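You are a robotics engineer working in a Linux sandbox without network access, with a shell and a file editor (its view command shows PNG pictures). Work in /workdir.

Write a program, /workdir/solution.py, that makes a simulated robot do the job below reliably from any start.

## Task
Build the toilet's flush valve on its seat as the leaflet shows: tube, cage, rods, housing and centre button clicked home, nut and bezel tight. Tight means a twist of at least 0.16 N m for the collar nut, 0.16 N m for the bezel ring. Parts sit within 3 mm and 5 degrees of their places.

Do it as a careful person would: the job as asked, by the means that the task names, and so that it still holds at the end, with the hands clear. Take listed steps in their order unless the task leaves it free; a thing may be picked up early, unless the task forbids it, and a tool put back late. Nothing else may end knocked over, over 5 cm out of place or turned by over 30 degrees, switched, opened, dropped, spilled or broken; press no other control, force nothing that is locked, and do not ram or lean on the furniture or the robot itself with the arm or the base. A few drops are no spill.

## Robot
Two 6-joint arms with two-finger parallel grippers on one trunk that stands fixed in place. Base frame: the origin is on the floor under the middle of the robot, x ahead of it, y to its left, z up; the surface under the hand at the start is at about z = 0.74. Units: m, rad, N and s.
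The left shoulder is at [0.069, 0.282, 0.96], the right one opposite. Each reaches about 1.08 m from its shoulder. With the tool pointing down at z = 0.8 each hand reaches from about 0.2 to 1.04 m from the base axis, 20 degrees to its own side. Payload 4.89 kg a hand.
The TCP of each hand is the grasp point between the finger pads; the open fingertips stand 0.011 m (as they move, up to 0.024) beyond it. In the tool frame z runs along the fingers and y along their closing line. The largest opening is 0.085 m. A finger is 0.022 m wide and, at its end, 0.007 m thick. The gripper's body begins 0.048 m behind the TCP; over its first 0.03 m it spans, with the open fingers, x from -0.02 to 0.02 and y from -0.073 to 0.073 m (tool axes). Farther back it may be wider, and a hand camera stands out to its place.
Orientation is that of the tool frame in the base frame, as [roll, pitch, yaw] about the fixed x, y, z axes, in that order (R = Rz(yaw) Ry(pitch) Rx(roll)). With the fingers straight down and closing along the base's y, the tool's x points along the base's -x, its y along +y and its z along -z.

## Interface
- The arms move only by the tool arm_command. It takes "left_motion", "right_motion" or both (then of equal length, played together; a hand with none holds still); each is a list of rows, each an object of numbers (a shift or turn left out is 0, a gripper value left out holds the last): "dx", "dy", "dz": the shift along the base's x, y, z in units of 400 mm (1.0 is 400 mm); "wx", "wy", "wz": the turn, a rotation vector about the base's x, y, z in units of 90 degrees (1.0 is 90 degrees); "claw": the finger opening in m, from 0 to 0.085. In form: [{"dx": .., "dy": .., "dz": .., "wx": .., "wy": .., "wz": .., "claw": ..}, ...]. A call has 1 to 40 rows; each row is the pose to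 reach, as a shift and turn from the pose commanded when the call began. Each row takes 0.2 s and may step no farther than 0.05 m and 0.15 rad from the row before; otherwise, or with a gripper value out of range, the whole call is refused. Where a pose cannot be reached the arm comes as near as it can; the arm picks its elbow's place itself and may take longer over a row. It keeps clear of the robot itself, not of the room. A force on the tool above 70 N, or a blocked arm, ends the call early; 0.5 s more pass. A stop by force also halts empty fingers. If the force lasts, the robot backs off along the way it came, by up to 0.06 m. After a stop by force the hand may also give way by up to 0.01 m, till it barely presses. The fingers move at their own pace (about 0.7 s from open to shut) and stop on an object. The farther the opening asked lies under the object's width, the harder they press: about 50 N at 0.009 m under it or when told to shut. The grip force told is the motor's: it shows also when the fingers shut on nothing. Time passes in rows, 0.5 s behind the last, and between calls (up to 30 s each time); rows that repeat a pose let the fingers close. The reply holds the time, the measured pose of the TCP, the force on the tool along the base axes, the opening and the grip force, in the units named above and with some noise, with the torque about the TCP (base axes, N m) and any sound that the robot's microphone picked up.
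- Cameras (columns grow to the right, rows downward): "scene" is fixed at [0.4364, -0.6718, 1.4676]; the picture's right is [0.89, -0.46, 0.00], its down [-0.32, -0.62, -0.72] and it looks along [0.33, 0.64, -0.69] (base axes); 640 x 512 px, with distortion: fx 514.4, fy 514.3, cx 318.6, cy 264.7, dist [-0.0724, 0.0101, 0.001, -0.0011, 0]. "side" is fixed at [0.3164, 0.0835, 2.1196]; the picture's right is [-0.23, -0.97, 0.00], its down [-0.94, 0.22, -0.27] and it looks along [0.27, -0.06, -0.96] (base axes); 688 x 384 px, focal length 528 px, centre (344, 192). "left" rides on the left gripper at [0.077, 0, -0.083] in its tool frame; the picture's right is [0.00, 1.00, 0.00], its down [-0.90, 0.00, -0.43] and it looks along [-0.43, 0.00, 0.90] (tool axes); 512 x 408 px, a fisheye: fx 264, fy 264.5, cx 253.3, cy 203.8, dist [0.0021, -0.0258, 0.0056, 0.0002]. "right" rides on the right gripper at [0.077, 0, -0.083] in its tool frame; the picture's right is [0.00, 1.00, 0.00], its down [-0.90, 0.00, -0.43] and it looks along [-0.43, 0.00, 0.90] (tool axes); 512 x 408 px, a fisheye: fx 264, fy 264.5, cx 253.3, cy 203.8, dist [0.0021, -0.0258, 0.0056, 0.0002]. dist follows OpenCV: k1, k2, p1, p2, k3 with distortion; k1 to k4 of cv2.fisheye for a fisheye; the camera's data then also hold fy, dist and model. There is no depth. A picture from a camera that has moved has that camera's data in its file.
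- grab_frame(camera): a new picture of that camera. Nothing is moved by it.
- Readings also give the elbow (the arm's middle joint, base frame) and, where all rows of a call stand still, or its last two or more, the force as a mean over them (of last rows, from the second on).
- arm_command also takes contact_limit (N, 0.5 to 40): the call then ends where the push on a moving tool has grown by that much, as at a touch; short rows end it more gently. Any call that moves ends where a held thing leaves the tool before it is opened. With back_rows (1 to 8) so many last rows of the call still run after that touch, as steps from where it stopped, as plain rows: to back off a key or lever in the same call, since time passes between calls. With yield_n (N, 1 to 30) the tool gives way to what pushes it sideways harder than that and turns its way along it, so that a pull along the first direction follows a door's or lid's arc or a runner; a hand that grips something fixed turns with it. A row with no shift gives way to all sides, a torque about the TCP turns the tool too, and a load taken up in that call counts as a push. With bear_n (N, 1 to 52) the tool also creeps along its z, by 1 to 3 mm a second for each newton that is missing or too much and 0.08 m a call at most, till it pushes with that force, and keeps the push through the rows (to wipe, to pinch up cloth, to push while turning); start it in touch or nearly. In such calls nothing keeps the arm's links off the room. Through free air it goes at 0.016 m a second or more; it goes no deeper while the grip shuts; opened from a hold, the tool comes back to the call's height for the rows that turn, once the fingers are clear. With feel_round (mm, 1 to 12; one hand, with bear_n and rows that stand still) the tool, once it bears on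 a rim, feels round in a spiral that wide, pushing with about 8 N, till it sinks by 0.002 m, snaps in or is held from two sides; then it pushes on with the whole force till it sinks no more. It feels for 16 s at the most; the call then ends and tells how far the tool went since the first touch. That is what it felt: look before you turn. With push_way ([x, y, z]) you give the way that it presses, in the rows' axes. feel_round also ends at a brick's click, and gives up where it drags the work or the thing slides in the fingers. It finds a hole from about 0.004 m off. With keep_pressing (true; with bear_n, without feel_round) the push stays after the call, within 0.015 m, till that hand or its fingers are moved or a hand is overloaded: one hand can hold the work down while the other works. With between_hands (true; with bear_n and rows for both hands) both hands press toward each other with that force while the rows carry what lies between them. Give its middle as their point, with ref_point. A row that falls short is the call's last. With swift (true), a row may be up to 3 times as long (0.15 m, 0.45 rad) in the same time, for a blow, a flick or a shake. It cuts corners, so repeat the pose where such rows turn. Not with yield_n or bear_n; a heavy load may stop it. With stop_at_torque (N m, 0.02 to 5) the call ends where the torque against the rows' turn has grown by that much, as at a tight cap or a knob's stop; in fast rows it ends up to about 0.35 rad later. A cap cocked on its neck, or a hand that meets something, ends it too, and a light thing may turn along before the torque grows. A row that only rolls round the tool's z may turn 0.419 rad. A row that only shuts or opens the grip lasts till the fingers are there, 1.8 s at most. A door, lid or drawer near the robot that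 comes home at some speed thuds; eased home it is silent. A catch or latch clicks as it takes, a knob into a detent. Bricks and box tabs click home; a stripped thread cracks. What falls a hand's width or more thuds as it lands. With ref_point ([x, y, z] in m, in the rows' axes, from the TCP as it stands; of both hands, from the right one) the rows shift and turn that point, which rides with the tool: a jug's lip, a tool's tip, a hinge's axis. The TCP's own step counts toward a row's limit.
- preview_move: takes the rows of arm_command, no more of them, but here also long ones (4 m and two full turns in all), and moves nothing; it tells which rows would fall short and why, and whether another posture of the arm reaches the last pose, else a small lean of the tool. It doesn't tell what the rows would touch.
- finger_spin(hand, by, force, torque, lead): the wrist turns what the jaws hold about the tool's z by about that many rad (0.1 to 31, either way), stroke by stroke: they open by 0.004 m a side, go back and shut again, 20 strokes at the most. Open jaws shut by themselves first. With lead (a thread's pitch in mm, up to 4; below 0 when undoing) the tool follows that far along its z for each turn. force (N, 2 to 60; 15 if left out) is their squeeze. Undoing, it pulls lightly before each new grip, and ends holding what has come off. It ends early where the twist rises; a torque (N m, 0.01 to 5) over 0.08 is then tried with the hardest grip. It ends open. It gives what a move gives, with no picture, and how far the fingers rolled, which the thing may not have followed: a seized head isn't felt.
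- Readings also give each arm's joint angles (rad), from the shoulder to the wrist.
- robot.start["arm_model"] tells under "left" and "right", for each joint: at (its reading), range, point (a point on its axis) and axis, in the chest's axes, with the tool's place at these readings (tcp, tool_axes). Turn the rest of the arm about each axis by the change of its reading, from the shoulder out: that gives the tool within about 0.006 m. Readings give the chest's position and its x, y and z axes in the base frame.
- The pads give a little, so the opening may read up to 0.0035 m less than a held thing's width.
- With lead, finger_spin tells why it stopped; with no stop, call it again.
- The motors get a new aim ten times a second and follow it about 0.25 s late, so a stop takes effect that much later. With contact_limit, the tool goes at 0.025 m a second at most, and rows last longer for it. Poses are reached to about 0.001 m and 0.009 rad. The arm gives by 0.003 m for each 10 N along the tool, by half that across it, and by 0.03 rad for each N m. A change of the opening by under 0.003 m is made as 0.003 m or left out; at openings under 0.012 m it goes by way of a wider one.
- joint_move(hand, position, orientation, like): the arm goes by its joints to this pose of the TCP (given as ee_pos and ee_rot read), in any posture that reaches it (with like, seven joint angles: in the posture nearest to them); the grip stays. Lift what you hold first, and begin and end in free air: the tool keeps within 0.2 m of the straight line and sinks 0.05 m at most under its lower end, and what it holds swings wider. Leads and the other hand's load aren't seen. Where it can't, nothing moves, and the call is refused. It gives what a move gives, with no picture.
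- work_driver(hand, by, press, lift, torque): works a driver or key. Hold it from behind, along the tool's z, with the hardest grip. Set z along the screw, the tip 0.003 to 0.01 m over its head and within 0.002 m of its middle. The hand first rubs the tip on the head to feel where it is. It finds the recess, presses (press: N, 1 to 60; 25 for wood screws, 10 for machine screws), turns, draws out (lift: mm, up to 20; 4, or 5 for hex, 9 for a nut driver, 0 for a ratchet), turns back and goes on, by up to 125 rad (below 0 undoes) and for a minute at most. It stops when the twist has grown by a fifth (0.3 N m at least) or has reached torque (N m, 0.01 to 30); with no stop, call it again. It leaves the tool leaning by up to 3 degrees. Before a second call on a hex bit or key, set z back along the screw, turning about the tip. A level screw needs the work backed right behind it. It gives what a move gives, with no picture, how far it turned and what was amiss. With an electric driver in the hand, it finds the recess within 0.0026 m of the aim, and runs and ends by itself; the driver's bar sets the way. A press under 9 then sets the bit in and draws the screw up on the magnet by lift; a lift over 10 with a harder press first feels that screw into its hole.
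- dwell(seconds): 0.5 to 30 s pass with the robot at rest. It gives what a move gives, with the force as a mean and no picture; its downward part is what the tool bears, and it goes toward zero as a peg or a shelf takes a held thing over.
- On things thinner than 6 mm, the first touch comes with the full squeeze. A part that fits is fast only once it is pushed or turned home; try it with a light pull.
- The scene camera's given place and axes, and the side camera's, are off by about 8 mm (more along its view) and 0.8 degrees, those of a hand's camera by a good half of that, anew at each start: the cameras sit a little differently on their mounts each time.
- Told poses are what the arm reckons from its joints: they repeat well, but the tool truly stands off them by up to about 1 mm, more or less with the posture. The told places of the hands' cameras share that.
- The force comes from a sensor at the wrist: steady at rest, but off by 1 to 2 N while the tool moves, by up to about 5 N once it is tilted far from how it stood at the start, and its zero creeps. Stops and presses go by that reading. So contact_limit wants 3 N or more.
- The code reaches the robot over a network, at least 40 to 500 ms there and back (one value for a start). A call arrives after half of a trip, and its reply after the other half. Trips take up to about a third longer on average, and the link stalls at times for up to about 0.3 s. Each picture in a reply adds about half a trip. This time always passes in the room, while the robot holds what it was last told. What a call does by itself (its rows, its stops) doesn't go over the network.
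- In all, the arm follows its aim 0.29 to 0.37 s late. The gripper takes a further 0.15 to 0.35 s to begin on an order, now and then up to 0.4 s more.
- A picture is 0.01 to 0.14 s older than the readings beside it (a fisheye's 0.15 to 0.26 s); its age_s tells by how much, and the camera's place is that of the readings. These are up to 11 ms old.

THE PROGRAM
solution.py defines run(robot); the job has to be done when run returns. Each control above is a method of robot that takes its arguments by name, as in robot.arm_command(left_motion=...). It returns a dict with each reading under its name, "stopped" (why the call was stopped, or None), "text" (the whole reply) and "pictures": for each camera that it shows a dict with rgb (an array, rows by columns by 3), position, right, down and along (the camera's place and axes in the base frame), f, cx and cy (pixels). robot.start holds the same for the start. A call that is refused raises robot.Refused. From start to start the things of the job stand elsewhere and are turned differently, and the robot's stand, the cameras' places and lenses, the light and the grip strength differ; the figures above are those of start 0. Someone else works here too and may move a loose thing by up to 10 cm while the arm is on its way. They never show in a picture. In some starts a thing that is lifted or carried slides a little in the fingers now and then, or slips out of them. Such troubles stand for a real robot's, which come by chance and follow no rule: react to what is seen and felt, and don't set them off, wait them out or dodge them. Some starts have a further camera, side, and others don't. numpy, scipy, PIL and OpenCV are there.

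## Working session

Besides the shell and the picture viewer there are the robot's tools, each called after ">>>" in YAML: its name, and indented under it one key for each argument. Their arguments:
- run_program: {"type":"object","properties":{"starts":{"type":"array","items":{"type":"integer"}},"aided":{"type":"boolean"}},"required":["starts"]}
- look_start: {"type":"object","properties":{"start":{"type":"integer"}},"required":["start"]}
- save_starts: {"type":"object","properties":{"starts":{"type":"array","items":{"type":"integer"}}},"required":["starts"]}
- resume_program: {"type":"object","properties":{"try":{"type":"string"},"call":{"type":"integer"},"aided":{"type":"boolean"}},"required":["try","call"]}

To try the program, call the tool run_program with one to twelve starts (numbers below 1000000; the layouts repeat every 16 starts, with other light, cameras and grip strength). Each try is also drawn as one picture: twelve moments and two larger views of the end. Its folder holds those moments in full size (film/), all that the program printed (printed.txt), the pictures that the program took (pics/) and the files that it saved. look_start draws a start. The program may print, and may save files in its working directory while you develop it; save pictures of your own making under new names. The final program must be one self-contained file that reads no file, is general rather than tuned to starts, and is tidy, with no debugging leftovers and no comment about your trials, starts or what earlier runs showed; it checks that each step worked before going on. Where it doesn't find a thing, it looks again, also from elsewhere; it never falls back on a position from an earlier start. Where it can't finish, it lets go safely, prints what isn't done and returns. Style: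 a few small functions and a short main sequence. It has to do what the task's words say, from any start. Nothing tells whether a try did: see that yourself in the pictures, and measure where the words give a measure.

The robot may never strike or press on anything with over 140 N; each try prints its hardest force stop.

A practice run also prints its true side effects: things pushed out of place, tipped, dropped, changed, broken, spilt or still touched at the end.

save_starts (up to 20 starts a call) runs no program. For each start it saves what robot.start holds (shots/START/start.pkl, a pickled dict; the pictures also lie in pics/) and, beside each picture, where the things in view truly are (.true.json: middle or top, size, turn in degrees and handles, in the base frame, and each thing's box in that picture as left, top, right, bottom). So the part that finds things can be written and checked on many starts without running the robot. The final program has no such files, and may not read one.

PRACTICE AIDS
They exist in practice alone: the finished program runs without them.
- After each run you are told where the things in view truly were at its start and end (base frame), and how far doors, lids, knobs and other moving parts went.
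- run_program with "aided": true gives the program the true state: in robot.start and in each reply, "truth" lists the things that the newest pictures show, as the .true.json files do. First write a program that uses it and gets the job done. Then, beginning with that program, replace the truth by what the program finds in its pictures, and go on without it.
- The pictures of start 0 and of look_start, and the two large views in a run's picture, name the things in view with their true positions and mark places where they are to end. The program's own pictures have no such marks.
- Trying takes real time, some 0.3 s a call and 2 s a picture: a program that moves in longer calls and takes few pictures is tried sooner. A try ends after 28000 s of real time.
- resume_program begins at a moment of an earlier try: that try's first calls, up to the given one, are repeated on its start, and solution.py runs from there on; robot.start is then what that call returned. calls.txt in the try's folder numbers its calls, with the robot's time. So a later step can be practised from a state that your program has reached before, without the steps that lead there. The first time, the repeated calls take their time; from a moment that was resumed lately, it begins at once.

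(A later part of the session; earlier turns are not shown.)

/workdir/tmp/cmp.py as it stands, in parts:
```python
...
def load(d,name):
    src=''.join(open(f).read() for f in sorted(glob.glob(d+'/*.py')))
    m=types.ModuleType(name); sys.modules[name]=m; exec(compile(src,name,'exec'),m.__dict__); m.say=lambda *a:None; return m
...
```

View /workdir/runs/039_start87/film.png

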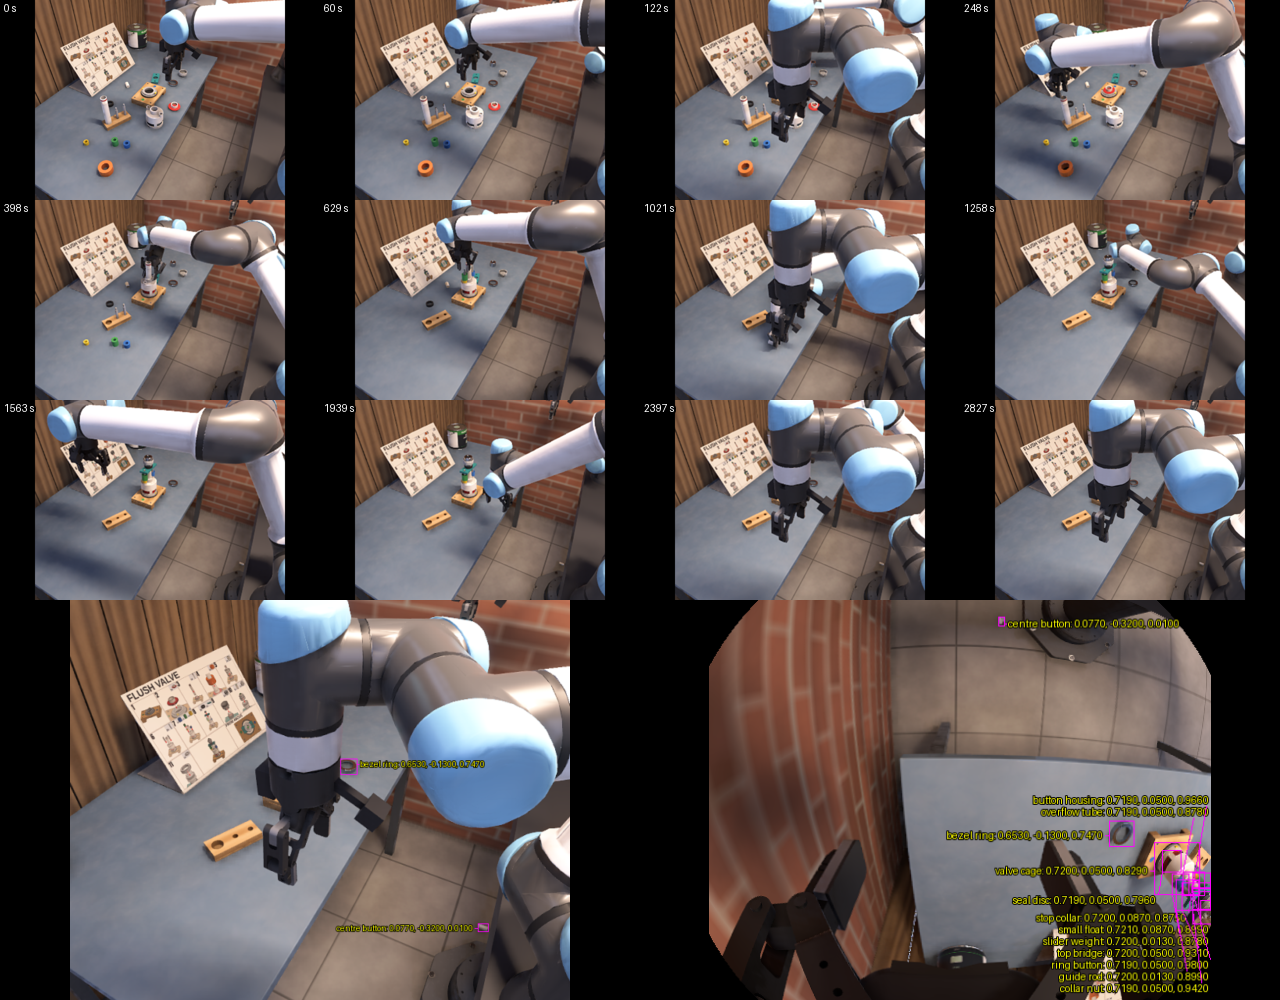

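View /workdir/runs/039_start88/film.png

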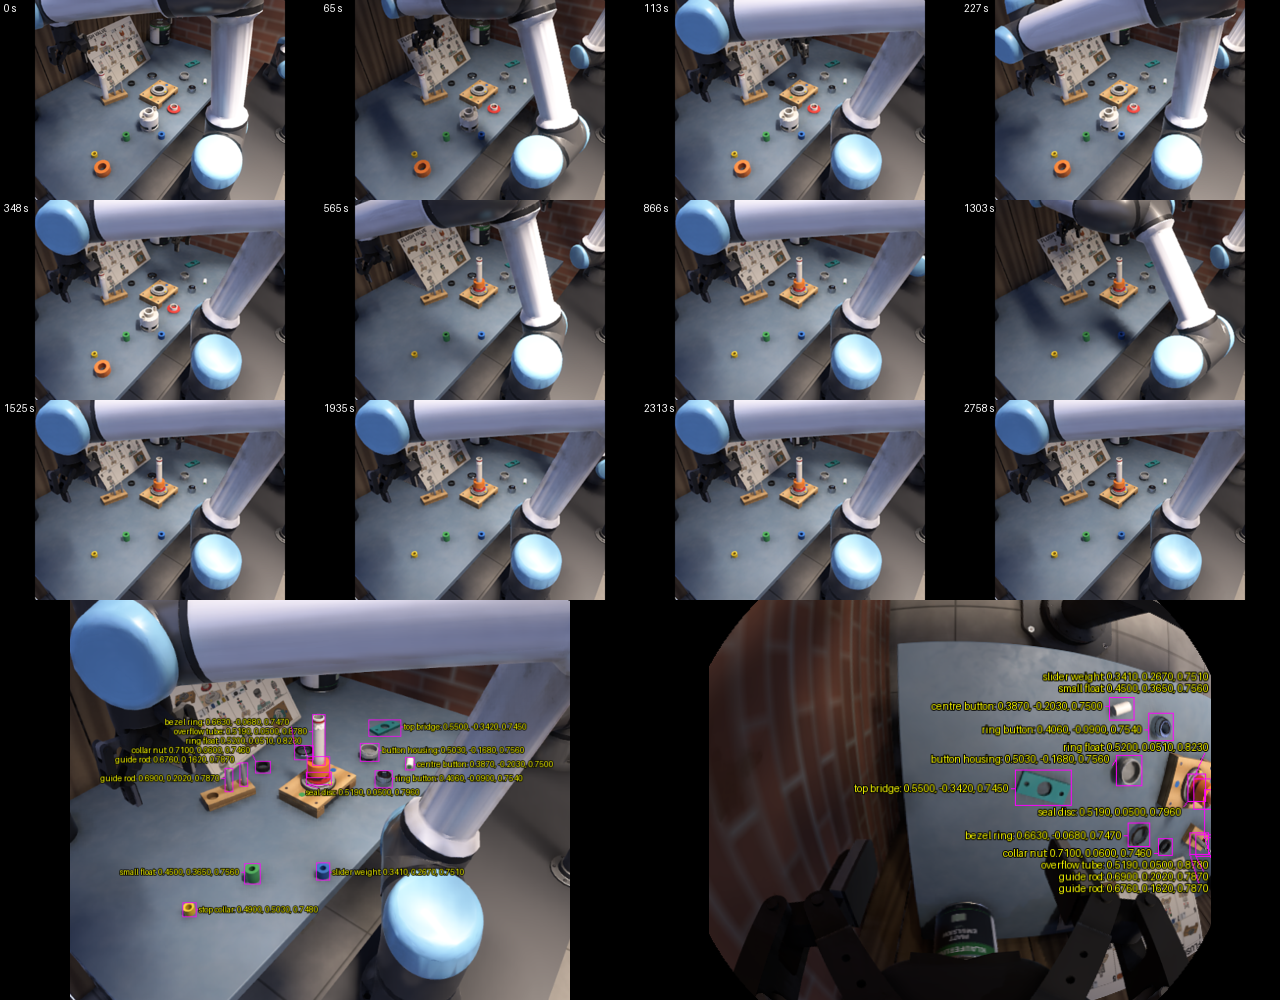

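```bash
cd /workdir && grep -h "gone {" runs/*/log.txt | sed -E 's/^\[[0-9]+\] //' | sort | uniq -c | sort -rn; grep -h "PRINT Trying" runs/0[23]*/log.txt | sed -E 's/^\[[0-9]+\] //' | grep -E "not where|not gripped" | sort | uniq -c | sort -rn | head -20; awk '$1>=228 && $1<=300{printf "%s:%s%s ", $1,$2,substr($4,1,1)}' runs/039_start87/calls.txt; python - <<'E'
from PIL import Image, ImageDraw
import json
names=[('87',n) for n in ['332_right','338_right','393_right','400_right','406_right','410_left']]+[('88','197_left'),('88','203_left')]
W=Image.new('RGB',(512*4,408*2))
for i,(s,n) in enumerate(names):
    im=Image.open(f'/workdir/runs/039_start{s}/pics/{n}.png').convert('RGB'); p=json.load(open(f'/workdir/runs/039_start{s}/pics/{n}.json'))['position']
    ImageDraw.Draw(im).text((5,5),f'{s} {n} {p}',fill=(255,255,0))
    W.paste(im,(512*(i%4),408*(i//4)))
W.save('/workdir/tmp/a.png')
E
```

```text
      4 gone {'ring button'}
      2 gone {'centre button', 'ring button'}
      1 gone {'slider weight'}
      1 gone {'ring button', 'bezel ring'}
     18 PRINT Trying again: the collar nut was not gripped.
     13 PRINT Trying again: the second rod is not where it was.
      8 PRINT Trying again: the stop collar is not where it was.
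      7 PRINT Trying again: the valve cage is not where it was.
      5 PRINT Trying again: the second rod was not gripped.
      5 PRINT Trying again: the ring button is not where it was.
      5 PRINT Trying again: the button housing is not where it was.
      3 PRINT Trying again: the stop collar was not gripped.
      3 PRINT Trying again: the ring button was not gripped.
      2 PRINT Trying again: the top bridge is not where it was.
      2 PRINT Trying again: the ring float is not where it was.
      2 PRINT Trying again: the overflow tube is not where it was.
      2 PRINT Trying again: the collar nut is not where it was.
      1 PRINT Trying again: the seal disc was not gripped.
      1 PRINT Trying again: the seal disc is not where it was.
      1 PRINT Trying again: the ring float was not gripped.
      1 PRINT Trying again: the first rod is not where it was.
228:801.9a 229:804.1a 230:806.2a 231:815.6a 232:818.1a 233:823.1a 234:825.3a 235:827.3a 236:831.8a 237:833.8a 238:835.4a 239:843.2a 240:847.6a 241:849.5a 242:857.7a 243:861.5a 244:863.5a 245:865.6a 246:867.1a 247:869.0a 248:871.0a 249:872.6a 250:874.4a 251:876.4a 252:885.0a 253:887.4a 254:895.1a 255:902.3a 256:902.6g 257:908.3a 258:910.3a 259:913.1a 260:919.8a 261:920.1g 262:922.9a 263:923.2g 264:925.4a 265:928.2a 266:931.6a 267:935.7a 268:937.3a 269:939.9a 270:948.4a 271:948.9g 272:954.5a 273:956.7a 274:959.5a 275:967.0a 276:967.3g 277:970.1a 278:970.5g 279:972.6a 280:976.2a 281:978.0a 282:980.6a 283:990.9a 284:991.2g 285:996.9a 286:998.9a 287:1001.7a 288:1010.8a 289:1015.0a 290:1015.3g 291:1017.4a 292:1021.0a 293:1022.9a 294:1025.5a 295:1035.2a 296:1038.8a 297:1045.3a 298:1045.6g 299:1051.3a 300:1053.3a 
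```

View /workdir/tmp/a.png

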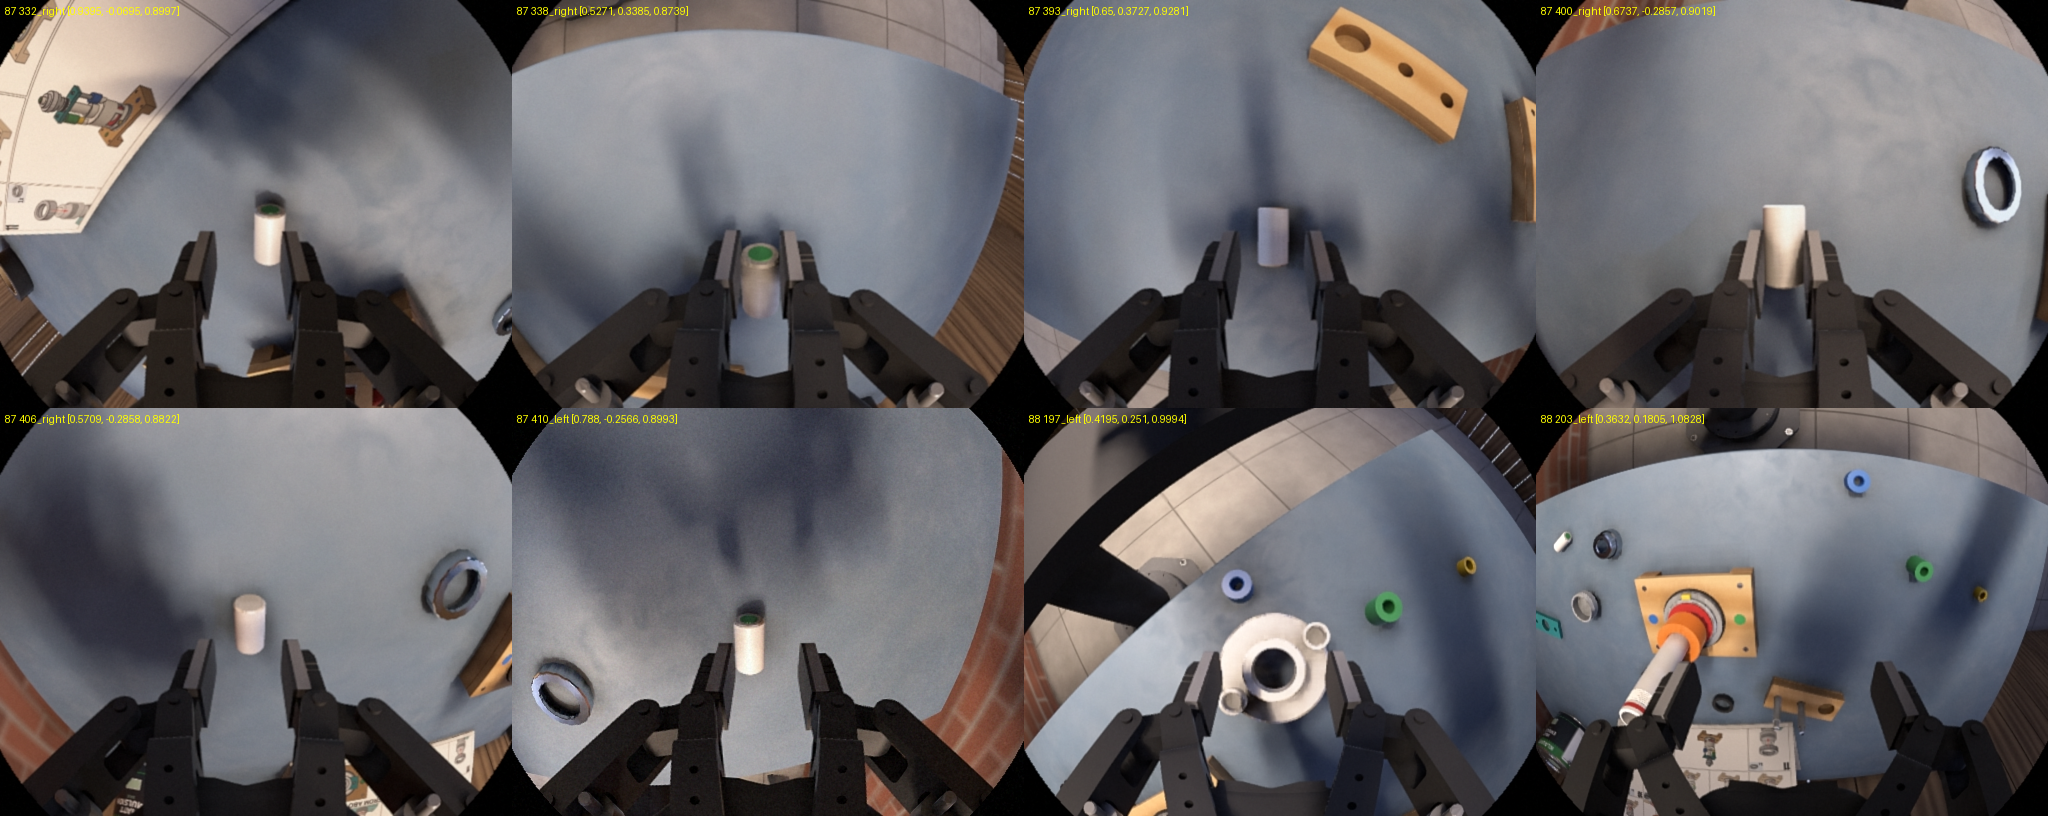

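```bash
cd /workdir && ls && ls src && wc -l src/* && cmp solution.py tmp/final_039.py && cat build.sh && cat tmp/mkfinal.py
```

```text
build.sh
dev.py
geo.py
lib0.py
pics
runs
shots
solution.py
src
src_v1
src_v2
src_v3
src_v4
src_v5
start0
tmp
00_geom.py
05_parts.py
10_vision.py
15_survey.py
20_hand.py
30_bench.py
40_plan.py
50_job.py
  276 src/00_geom.py
   63 src/05_parts.py
  187 src/10_vision.py
  143 src/15_survey.py
  190 src/20_hand.py
  234 src/30_bench.py
  158 src/40_plan.py
  341 src/50_job.py
 1592 total
#!/bin/bash
cd /workdir; cat src/*.py tmp/devhead.py $1 > solution.py; python -c "import solution"
import glob,re,ast,builtins
src=''.join(open(f).read() for f in sorted(glob.glob('/workdir/src/*.py')))
src=re.sub(r'def check\(bench, hand, part\):\n(    .*\n)+\n\n','',src)
src=re.sub(r'(?m)^ *(say|note|checkpoint|brief|dump|dev_drop|check)\(.*\n','',src)
src=re.sub(r'(?m)^ *(if )?DEV\[.*\n','',src)
src=src.replace('    robot = Spy(robot)\n','')
open('/workdir/solution.py','w').write(src)
tree=ast.parse(src)
defined={n.name for n in ast.walk(tree) if isinstance(n,(ast.FunctionDef,ast.ClassDef))}|{n.id for n in ast.walk(tree) if isinstance(n,ast.Name) and isinstance(n.ctx,ast.Store)}|{a.arg for a in ast.walk(tree) if isinstance(a,ast.arg)}|{(a.asname or a.name) for a in ast.walk(tree) if isinstance(a,ast.alias)}|{h.name for h in ast.walk(tree) if isinstance(h,ast.ExceptHandler)}
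used={n.id for n in ast.walk(tree) if isinstance(n,ast.Name) and isinstance(n.ctx,ast.Load)}
attrs={n.attr for n in ast.walk(tree) if isinstance(n,ast.Attribute) and isinstance(n.ctx,ast.Load)}
print('undefined',used-defined-set(dir(builtins)))
print('unused',defined-used-attrs-{None})
for f in ast.walk(tree):
    if isinstance(f,ast.FunctionDef):
        st={n.id for n in ast.walk(f) if isinstance(n,ast.Name) and isinstance(n.ctx,ast.Store)}|{a.arg for a in f.args.args}
        ld={n.id for n in ast.walk(f) if isinstance(n,ast.Name) and isinstance(n.ctx,ast.Load)}
        if st-ld-{'_','self'}: print('  unused in',f.name,st-ld-{'_','self'})
print(len(src.split('\n')),'lines; longest',max(map(len,src.split('\n'))), 'over 130:',sum(len(l)>130 for l in src.split('\n')))
```

```bash
cd /workdir && cat src/00_geom.py src/05_parts.py
```

```text
"""Builds the toilet's flush valve on its seat, in the order of the leaflet.

Lengths are in mm, angles in rad, forces in N; poses are 4 x 4 matrices in the base frame.
Things are found by fitting their outlines to the pictures of the two hand cameras.
"""
import itertools
import re
from contextlib import suppress
from dataclasses import dataclass, replace
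from functools import cached_property, lru_cache

import cv2
import numpy as np
from numpy.linalg import inv, norm
from scipy.optimize import least_squares
from scipy.spatial.transform import Rotation

TABLE = 740.0


class Failed(Exception):
    """A step could not be done."""


# ---------------------------------------------------------------- poses

def twist(v):
    """Pose (or stack of poses) from a shift and a rotation vector."""
    v = np.asarray(v, float)
    out = np.zeros(v.shape[:-1] + (4, 4))
    out[..., :3, :3] = Rotation.from_rotvec(v[..., 3:]).as_matrix()
    out[..., :3, 3] = v[..., :3]
    out[..., 3, 3] = 1
    return out


def pose(x=0, y=0, z=0, yaw=0, pitch=0):
    return twist([x, y, z, 0, 0, yaw]) @ twist([0, 0, 0, 0, pitch, 0])


def tool_pose(x, y, z, yaw=0, lean=0):
    """Fingers down; at yaw 0 the camera is on the robot's side, and a lean above 0 brings it to the top."""
    return pose(x, y, z, yaw, np.pi + lean)


def raised(frame, height):
    return pose(z=height) @ frame


def level(frame):
    """The frame with the same origin and the base's axes."""
    return pose(*frame[:3, 3])


def apply(frame, points):
    return points @ np.swapaxes(frame[..., :3, :3], -1, -2) + frame[..., None, :3, 3]


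def turn_vector(frame):
    return Rotation.from_matrix(frame[:3, :3]).as_rotvec()


def heading(vector):
    return np.arctan2(vector[1], vector[0])


def wrap(angle):
    return (angle + np.pi) % (2 * np.pi) - np.pi


def grid(*axes):
    return np.stack(np.meshgrid(*axes, indexing="ij"), -1).reshape(-1, len(axes))


# ---------------------------------------------------------------- shapes

def circle(z, radius, x=0):
    angle = np.linspace(0, 2 * np.pi, int(np.clip(2.5 * radius, 20, 64)), endpoint=False)
    cos, sin = np.cos(angle), np.sin(angle)
    return np.c_[x + radius * cos, radius * sin, z + 0 * cos, -sin, cos, 0 * cos]


def segment(a, b):
    a, step = np.array(a, float), np.subtract(b, a)
    count = int(np.clip(norm(step) / 3, 2, 20))
    return np.c_[a + np.outer((np.arange(count) + 0.5) / count, step), np.tile(step / norm(step), (count, 1))]


def span(start, way, low, high):
    """The stretch of the rays start + t * way that lies between low and high, for one coordinate."""
    way = np.where(abs(way) < 1e-9, 1e-9, way)
    a, b = (low - start) / way, (high - start) / way
    return np.minimum(a, b), np.maximum(a, b)


@dataclass(frozen=True)
class Shape:
    """A solid, z up from its foot. Edges are rows of a point and its tangent."""
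    rings: tuple = ()   # (z from, z to, inner radius, outer radius, x)
    boxes: tuple = ()   # (x from, x to, y from, y to, z from, z to)
    marks: tuple = ()   # circles on its faces: (z, radius, x)

    def __add__(self, other):
        return Shape(self.rings + other.rings, self.boxes + other.boxes, self.marks + other.marks)

    @cached_property
    def height(self):
        return max([ring[1] for ring in self.rings] + [box[5] for box in self.boxes])

    @cached_property
    def radius(self):
        return max([0] + [ring[3] for ring in self.rings])

    @cached_property
    def creases(self):
        """The edges that stay in place whichever side they are seen from."""
        def solid(z, radius, x):
            return any(a < z < b and inner < radius < outer and at == x for a, b, inner, outer, at in self.rings)
        rims = {(z, r, ring[4]) for ring in self.rings for z in ring[:2] for r in ring[2:4] if r}
        edges = [circle(z, r, x) for z, r, x in sorted(rims)
                 if sum(solid(z + dz, r + dr, x) for dz in (-0.1, 0.1) for dr in (-0.1, 0.1)) % 2]
        edges += [circle(*mark) for mark in self.marks]
        for x0, x1, y0, y1, _, top in self.boxes:
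            corners = [(x0, y0, top), (x1, y0, top), (x1, y1, top), (x0, y1, top)]
            edges += [segment(corners[i - 1], corners[i]) for i in range(4)]
        return np.vstack(edges)

    def outline(self, eye):
        """The edges and the silhouettes that are seen from eye."""
        edges = [self.creases]
        for low, high, _, radius, x in self.rings:
            away = np.hypot(eye[0] - x, eye[1])
            if away > 1.2 * radius and high - low > 8:
                for angle in heading((eye[0] - x, eye[1])) + np.array([-1, 1]) * np.arccos(radius / away):
                    at = (x + radius * np.cos(angle), radius * np.sin(angle))
                    edges.append(segment((*at, low), (*at, high)))
        edges = np.vstack(edges)
        return edges[~self.hides(edges[:, :3], eye)]

    def hides(self, points, eye, skin=0.15):
        """Which of the points this solid, less its skin, hides from eye."""
        way = eye - points
        hidden = np.zeros(len(points), bool)
        for low, high, inner, outer, x in self.rings:
            enter, leave = np.clip(span(points[:, 2], way[:, 2], low + skin, high - skin), 0, 1)
            start, flat = points[:, :2] - (x, 0), way[:, :2]
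            nearest = np.clip(-(start * flat).sum(1) / ((flat ** 2).sum(1) + 1e-9), enter, leave)
            least, *ends = (norm(start + t[:, None] * flat, axis=1) for t in (nearest, enter, leave))
            hidden |= (enter < leave) & (least < outer - skin) & (np.maximum(*ends) > (inner and inner + skin))
        for box in self.boxes:
            enter, leave = np.clip(span(points, way, np.add(box[::2], skin), np.subtract(box[1::2], skin)), 0, 1)
            hidden |= enter.max(1) < leave.min(1)
        return hidden

    def distance(self, points, far=12):
        """The least distance of the points from this solid, up to far; below 0 inside it."""
        points = points[((points > self.bounds[0] - far) & (points < self.bounds[1] + far)).all(1)]
        if not len(points):
            return far
        beyond = [np.maximum(box[::2] - points, points - box[1::2]) for box in self.boxes]
        for low, high, inner, outer, x in self.rings:
            radius, z = np.hypot(points[:, 0] - x, points[:, 1]), points[:, 2]
            beyond.append(np.stack([np.maximum(radius - outer, (inner or -outer) - radius), low - z, z - high], 1))
        beyond = np.vstack(beyond)
        return min(far, (norm(np.maximum(beyond, 0), axis=1) + np.minimum(beyond.max(1), 0)).min())

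    @cached_property
    def bounds(self):
        return self.hull.min(0), self.hull.max(0)

    @cached_property
    def filled(self):
        return Shape(tuple((low, high, 0, outer, x) for low, high, _, outer, x in self.rings), self.boxes)

    @cached_property
    def hull(self):
        """Points on its outside, for testing clearance."""
        points = [circle(z, outer, x)[::2, :3] for low, high, _, outer, x in self.rings
                  for z in np.linspace(low, high, 2 + int((high - low) / 25))]
        points += [grid(*(np.linspace(a, b, min(2 + int((b - a) / 16), 9)) for a, b in zip(box[::2], box[1::2])))
                   for box in self.boxes]
        return np.vstack(points)


def turned(*rings, marks=()):
    return Shape(rings=tuple((*ring, 0) for ring in rings), marks=marks)


def lying(shape):
    """How a round part rests on its side, with its middle over the origin."""
    return pose(-shape.height / 2, 0, shape.radius, pitch=np.pi / 2) @ pose(yaw=np.pi / 2)


def aslant(shape, tilt):
    """How a stepped part rests on two of its rims, with its axis tilted this far."""
    frame = pose(pitch=tilt) @ pose(z=-shape.height / 2, yaw=np.pi / 2)
    return raised(frame, -lowest(shape, frame))


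def reversed_(shape, frame):
    """The same place, with the ends changed over."""
    return frame @ twist([0, 0, shape.height, np.pi, 0, 0])


def spacing(shape, frame, others, rise=0):
    """The least distance from a solid to the others, which are (shape, pose) pairs, while it rises this far."""
    lifts = grid([0], [0], np.linspace(0, rise, 1 + int(rise / 10)))[:, None]
    own = (apply(frame, shape.hull) + lifts).reshape(-1, 3)
    theirs = (np.vstack([apply(at, other.hull) for other, at in others]) - lifts).reshape(-1, 3)
    return min([shape.distance(apply(inv(frame), theirs))]
               + [other.distance(apply(inv(at), own)) for other, at in others if other.boxes])


def lowest(shape, frame):
    return apply(frame, shape.hull)[:, 2].min()


def misplaced(shape, frame, others):
    """Whether a solid, seen from above, lies in one of the others, or else hangs in the air."""
    x, y, base = *(frame @ (0, 0, shape.height / 2, 1))[:2], min(lowest(shape, frame), frame[2, 3])
    inside, borne = (any(other.filled.distance(apply(inv(at), grid([x], [y], base + heights))) < within for other, at in others)
                     for heights, within in ((np.arange(8, 60, 6), 3), (np.array([-3]), 0)))
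    return inside or base > TABLE + 10 and not borne


SEAT = turned((34, 37, 0, 46), (37, 43, 24, 43.3), (43, 49, 24, 36.5)) + Shape(
    boxes=((-85, 85, -62, 62, 22, 34),), marks=((34, 8, 66.4), (34, 8, -66.4)))
HOLDER = Shape(boxes=((-65, 65, -28, 28, 0, 22),))
LEAFLET = Shape(boxes=((0, 150, -225, 225, 0, 315),))
ROD = turned((0, 69, 0, 5.9), (69, 82.6, 0, 4))
ROD_X = 37
SHAPES = {
    "seat": SEAT,
    "holder": HOLDER,
    "leaflet": LEAFLET,
    "seal disc": turned((0, 6, 0, 23), (6, 10, 0, 32), (10, 24, 14.3, 18.1)),
    "overflow tube": turned((0, 168, 11.4, 13.8), marks=((158.2, 13.8, 0), (163, 13.8, 0))),
    "ring float": turned((0, 30, 14.7, 27.9)),
    "valve cage": turned((0, 68, 37, 40.6), (68, 71, 14.6, 40.6), (71, 92, 14.6, 20.5)) + Shape(
        rings=((68, 84, 6.3, 9.5, ROD_X), (68, 84, 6.3, 9.5, -ROD_X))),
    "first rod": ROD,
    "second rod": ROD,
    "slider weight": turned((0, 22, 6.3, 14.3)),
    "stop collar": turned((0, 16, 6.3, 10.9)),
    "small float": turned((0, 32, 6.3, 14.3)),
    "top bridge": Shape(boxes=((-50, 50, -21, 21, 0, 10),), marks=((10, 14.8, 0), (10, 4.8, ROD_X), (10, 4.8, -ROD_X))),
    "collar nut": turned((0, 12, 14.1, 20.1)),
    "button housing": turned((0, 12.3, 14, 17.5), (12.3, 16.5, 0, 25.5), (16.5, 32, 22.3, 25.5)),
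    "ring button": turned((0, 15.7, 10.4, 21.8), (15.7, 28, 10.4, 19.3)),
    "centre button": turned((0, 37, 0, 10), (37, 38, 0, 9.2), marks=((38, 6.3, 0),)),
    "bezel ring": turned((0, 10, 25.5, 28.4), (10, 13, 19.9, 28.4)),
}

CAMERA = twist([77, 0, -83, 0, -0.4451, 0]) @ pose(yaw=np.pi / 2)
WRIST = Shape(rings=((-200, -100, 0, 39, 0), (-300, -200, 0, 58, 0)),
              boxes=((-59, -33, -19, 19, -122, -84), (66, 101, -14, 14, -118, -84)))


def fingertip(gap):
    """How far the fingertips stand beyond the TCP."""
    return np.interp(gap, (0, 20, 40, 60, 70, 85), (24.1, 24.2, 22.6, 18.8, 16.2, 11.1))


@lru_cache(maxsize=None)
def gripper(gap):
    """Fingers and palm in the tool frame, at an opening in whole mm."""
    pad, tip = gap / 2, fingertip(gap)
    finger = ((-11, 11, pad, pad + 7, tip - 8, tip), (-11, 11, pad, pad + 14, tip - 38, tip - 8),
              (-20, 20, pad, pad + 30, tip - 52, tip - 35))
    other = tuple((a, b, -d, -c, e, f) for a, b, c, d, e, f in finger)
    return Shape(boxes=finger + other + ((-20, 20, -73, 73, -100, -48),))


@lru_cache(maxsize=None)
def whole_hand(gap):
    return gripper(gap) + WRIST


# ---------------------------------------------------------------- the leaflet

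@dataclass(frozen=True)
class Part:
    name: str
    mate: str               # what it goes into or over; empty while it is only moved on the table
    foot: float             # height of its foot over the table once it is home
    width: float            # where it is gripped
    floor: float            # the fingertips stay this far over its foot
    joint: str = "rests"    # or "clicks" or "screws"
    x: float = 0            # its place toward the green dot
    leans: tuple = (0, -0.2, 0.2, -0.4)     # of the hand against its axis, the best first
    turns: tuple = ()       # of the hand about its axis, where it is not round
    slides: tuple = (0,)    # how far it may be left to slide down
    depth: float = 99       # the fingertips go no farther beyond its axis
    back: float = 0         # the hand comes in along its fingers from this far
    base: tuple = (0,) * 6  # shift and turn of the frame in which the grip is laid out

    @property
    def shape(self):
        return SHAPES[self.name]

    @property
    def way(self):
        """How far it travels once its foot has come to the top of its mate."""
        if not self.mate:
            return 0
        return sum(part.foot for part in PARTS if part.name == self.mate) + SHAPES[self.mate].height - self.foot

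    def slides_past(self, height):
        """Whether, resting this far over its home, it must be upside down: only then does the nut pass its thread."""
        return self.name == "collar nut" and height < 3.5


PARTS = (
    Part("seal disc", "seat", 44, 36.2, 11.5),
    Part("overflow tube", "seal disc", 54, 27.6, 135, "clicks"),
    Part("ring float", "overflow tube", 68, 55.8, 4, leans=(1.0, 0.68), slides=(0, 26)),
    Part("valve cage", "overflow tube", 43, 41, 73, "clicks", leans=(0.62, 0.7, -0.62),
         turns=tuple(grid((0, np.pi), np.linspace(-0.9, 0.9, 9)).sum(1))),
    Part("first rod", "valve cage", 117.5, 11.8, 49, "clicks", ROD_X),
    Part("second rod", "valve cage", 117.5, 11.8, 49, "clicks", -ROD_X),
    Part("slider weight", "second rod", 127, 28.6, 9, x=-ROD_X),
    Part("stop collar", "first rod", 127, 21.8, 5, x=ROD_X),
    Part("small float", "first rod", 143, 28.6, 14, x=ROD_X),
    Part("top bridge", "overflow tube", 186, 42, 2, turns=(0, np.pi)),
    Part("collar nut", "overflow tube", 196, 40.4, 5.5, "screws"),
    Part("button housing", "overflow tube", 210, 51, 15, "clicks"),
    Part("ring button", "button housing", 226, 38.2, 17.5),
    Part("centre button", "ring button", 226, 20, 29.5, "clicks"),
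    Part("bezel ring", "ring button", 231.5, 57.5, 3, "screws"),
)
PART = {part.name: part for part in PARTS}
IN_HOLDER = {"overflow tube": 42, "second rod": -6, "first rod": -48}
SLIM = (*IN_HOLDER, "centre button")     # these can go straight home from lying on their side
TWO_ENDED = ("seat", "holder", "valve cage", "top bridge")
CAGE_SLANT = 2.35     # the tilt at which the cage rests on its neck and shoulder
COLOURS = {"seal disc": (2, -1, -1), "ring float": (1, 0, -1), "slider weight": (-1, 0, 1), "stop collar": (2, 1, -3),
           "small float": (-1, 2, -1), "top bridge": (-2, 1, 1), "holder": (1, 0, -1)}
PRESSED = {"overflow tube": (168, 16), "valve cage": (71, 50), "first rod": (82.6, 0), "second rod": (82.6, 0),
           "button housing": (32, 41), "centre button": (38, 0)}    # the face that the fingertips push on, and their opening
```

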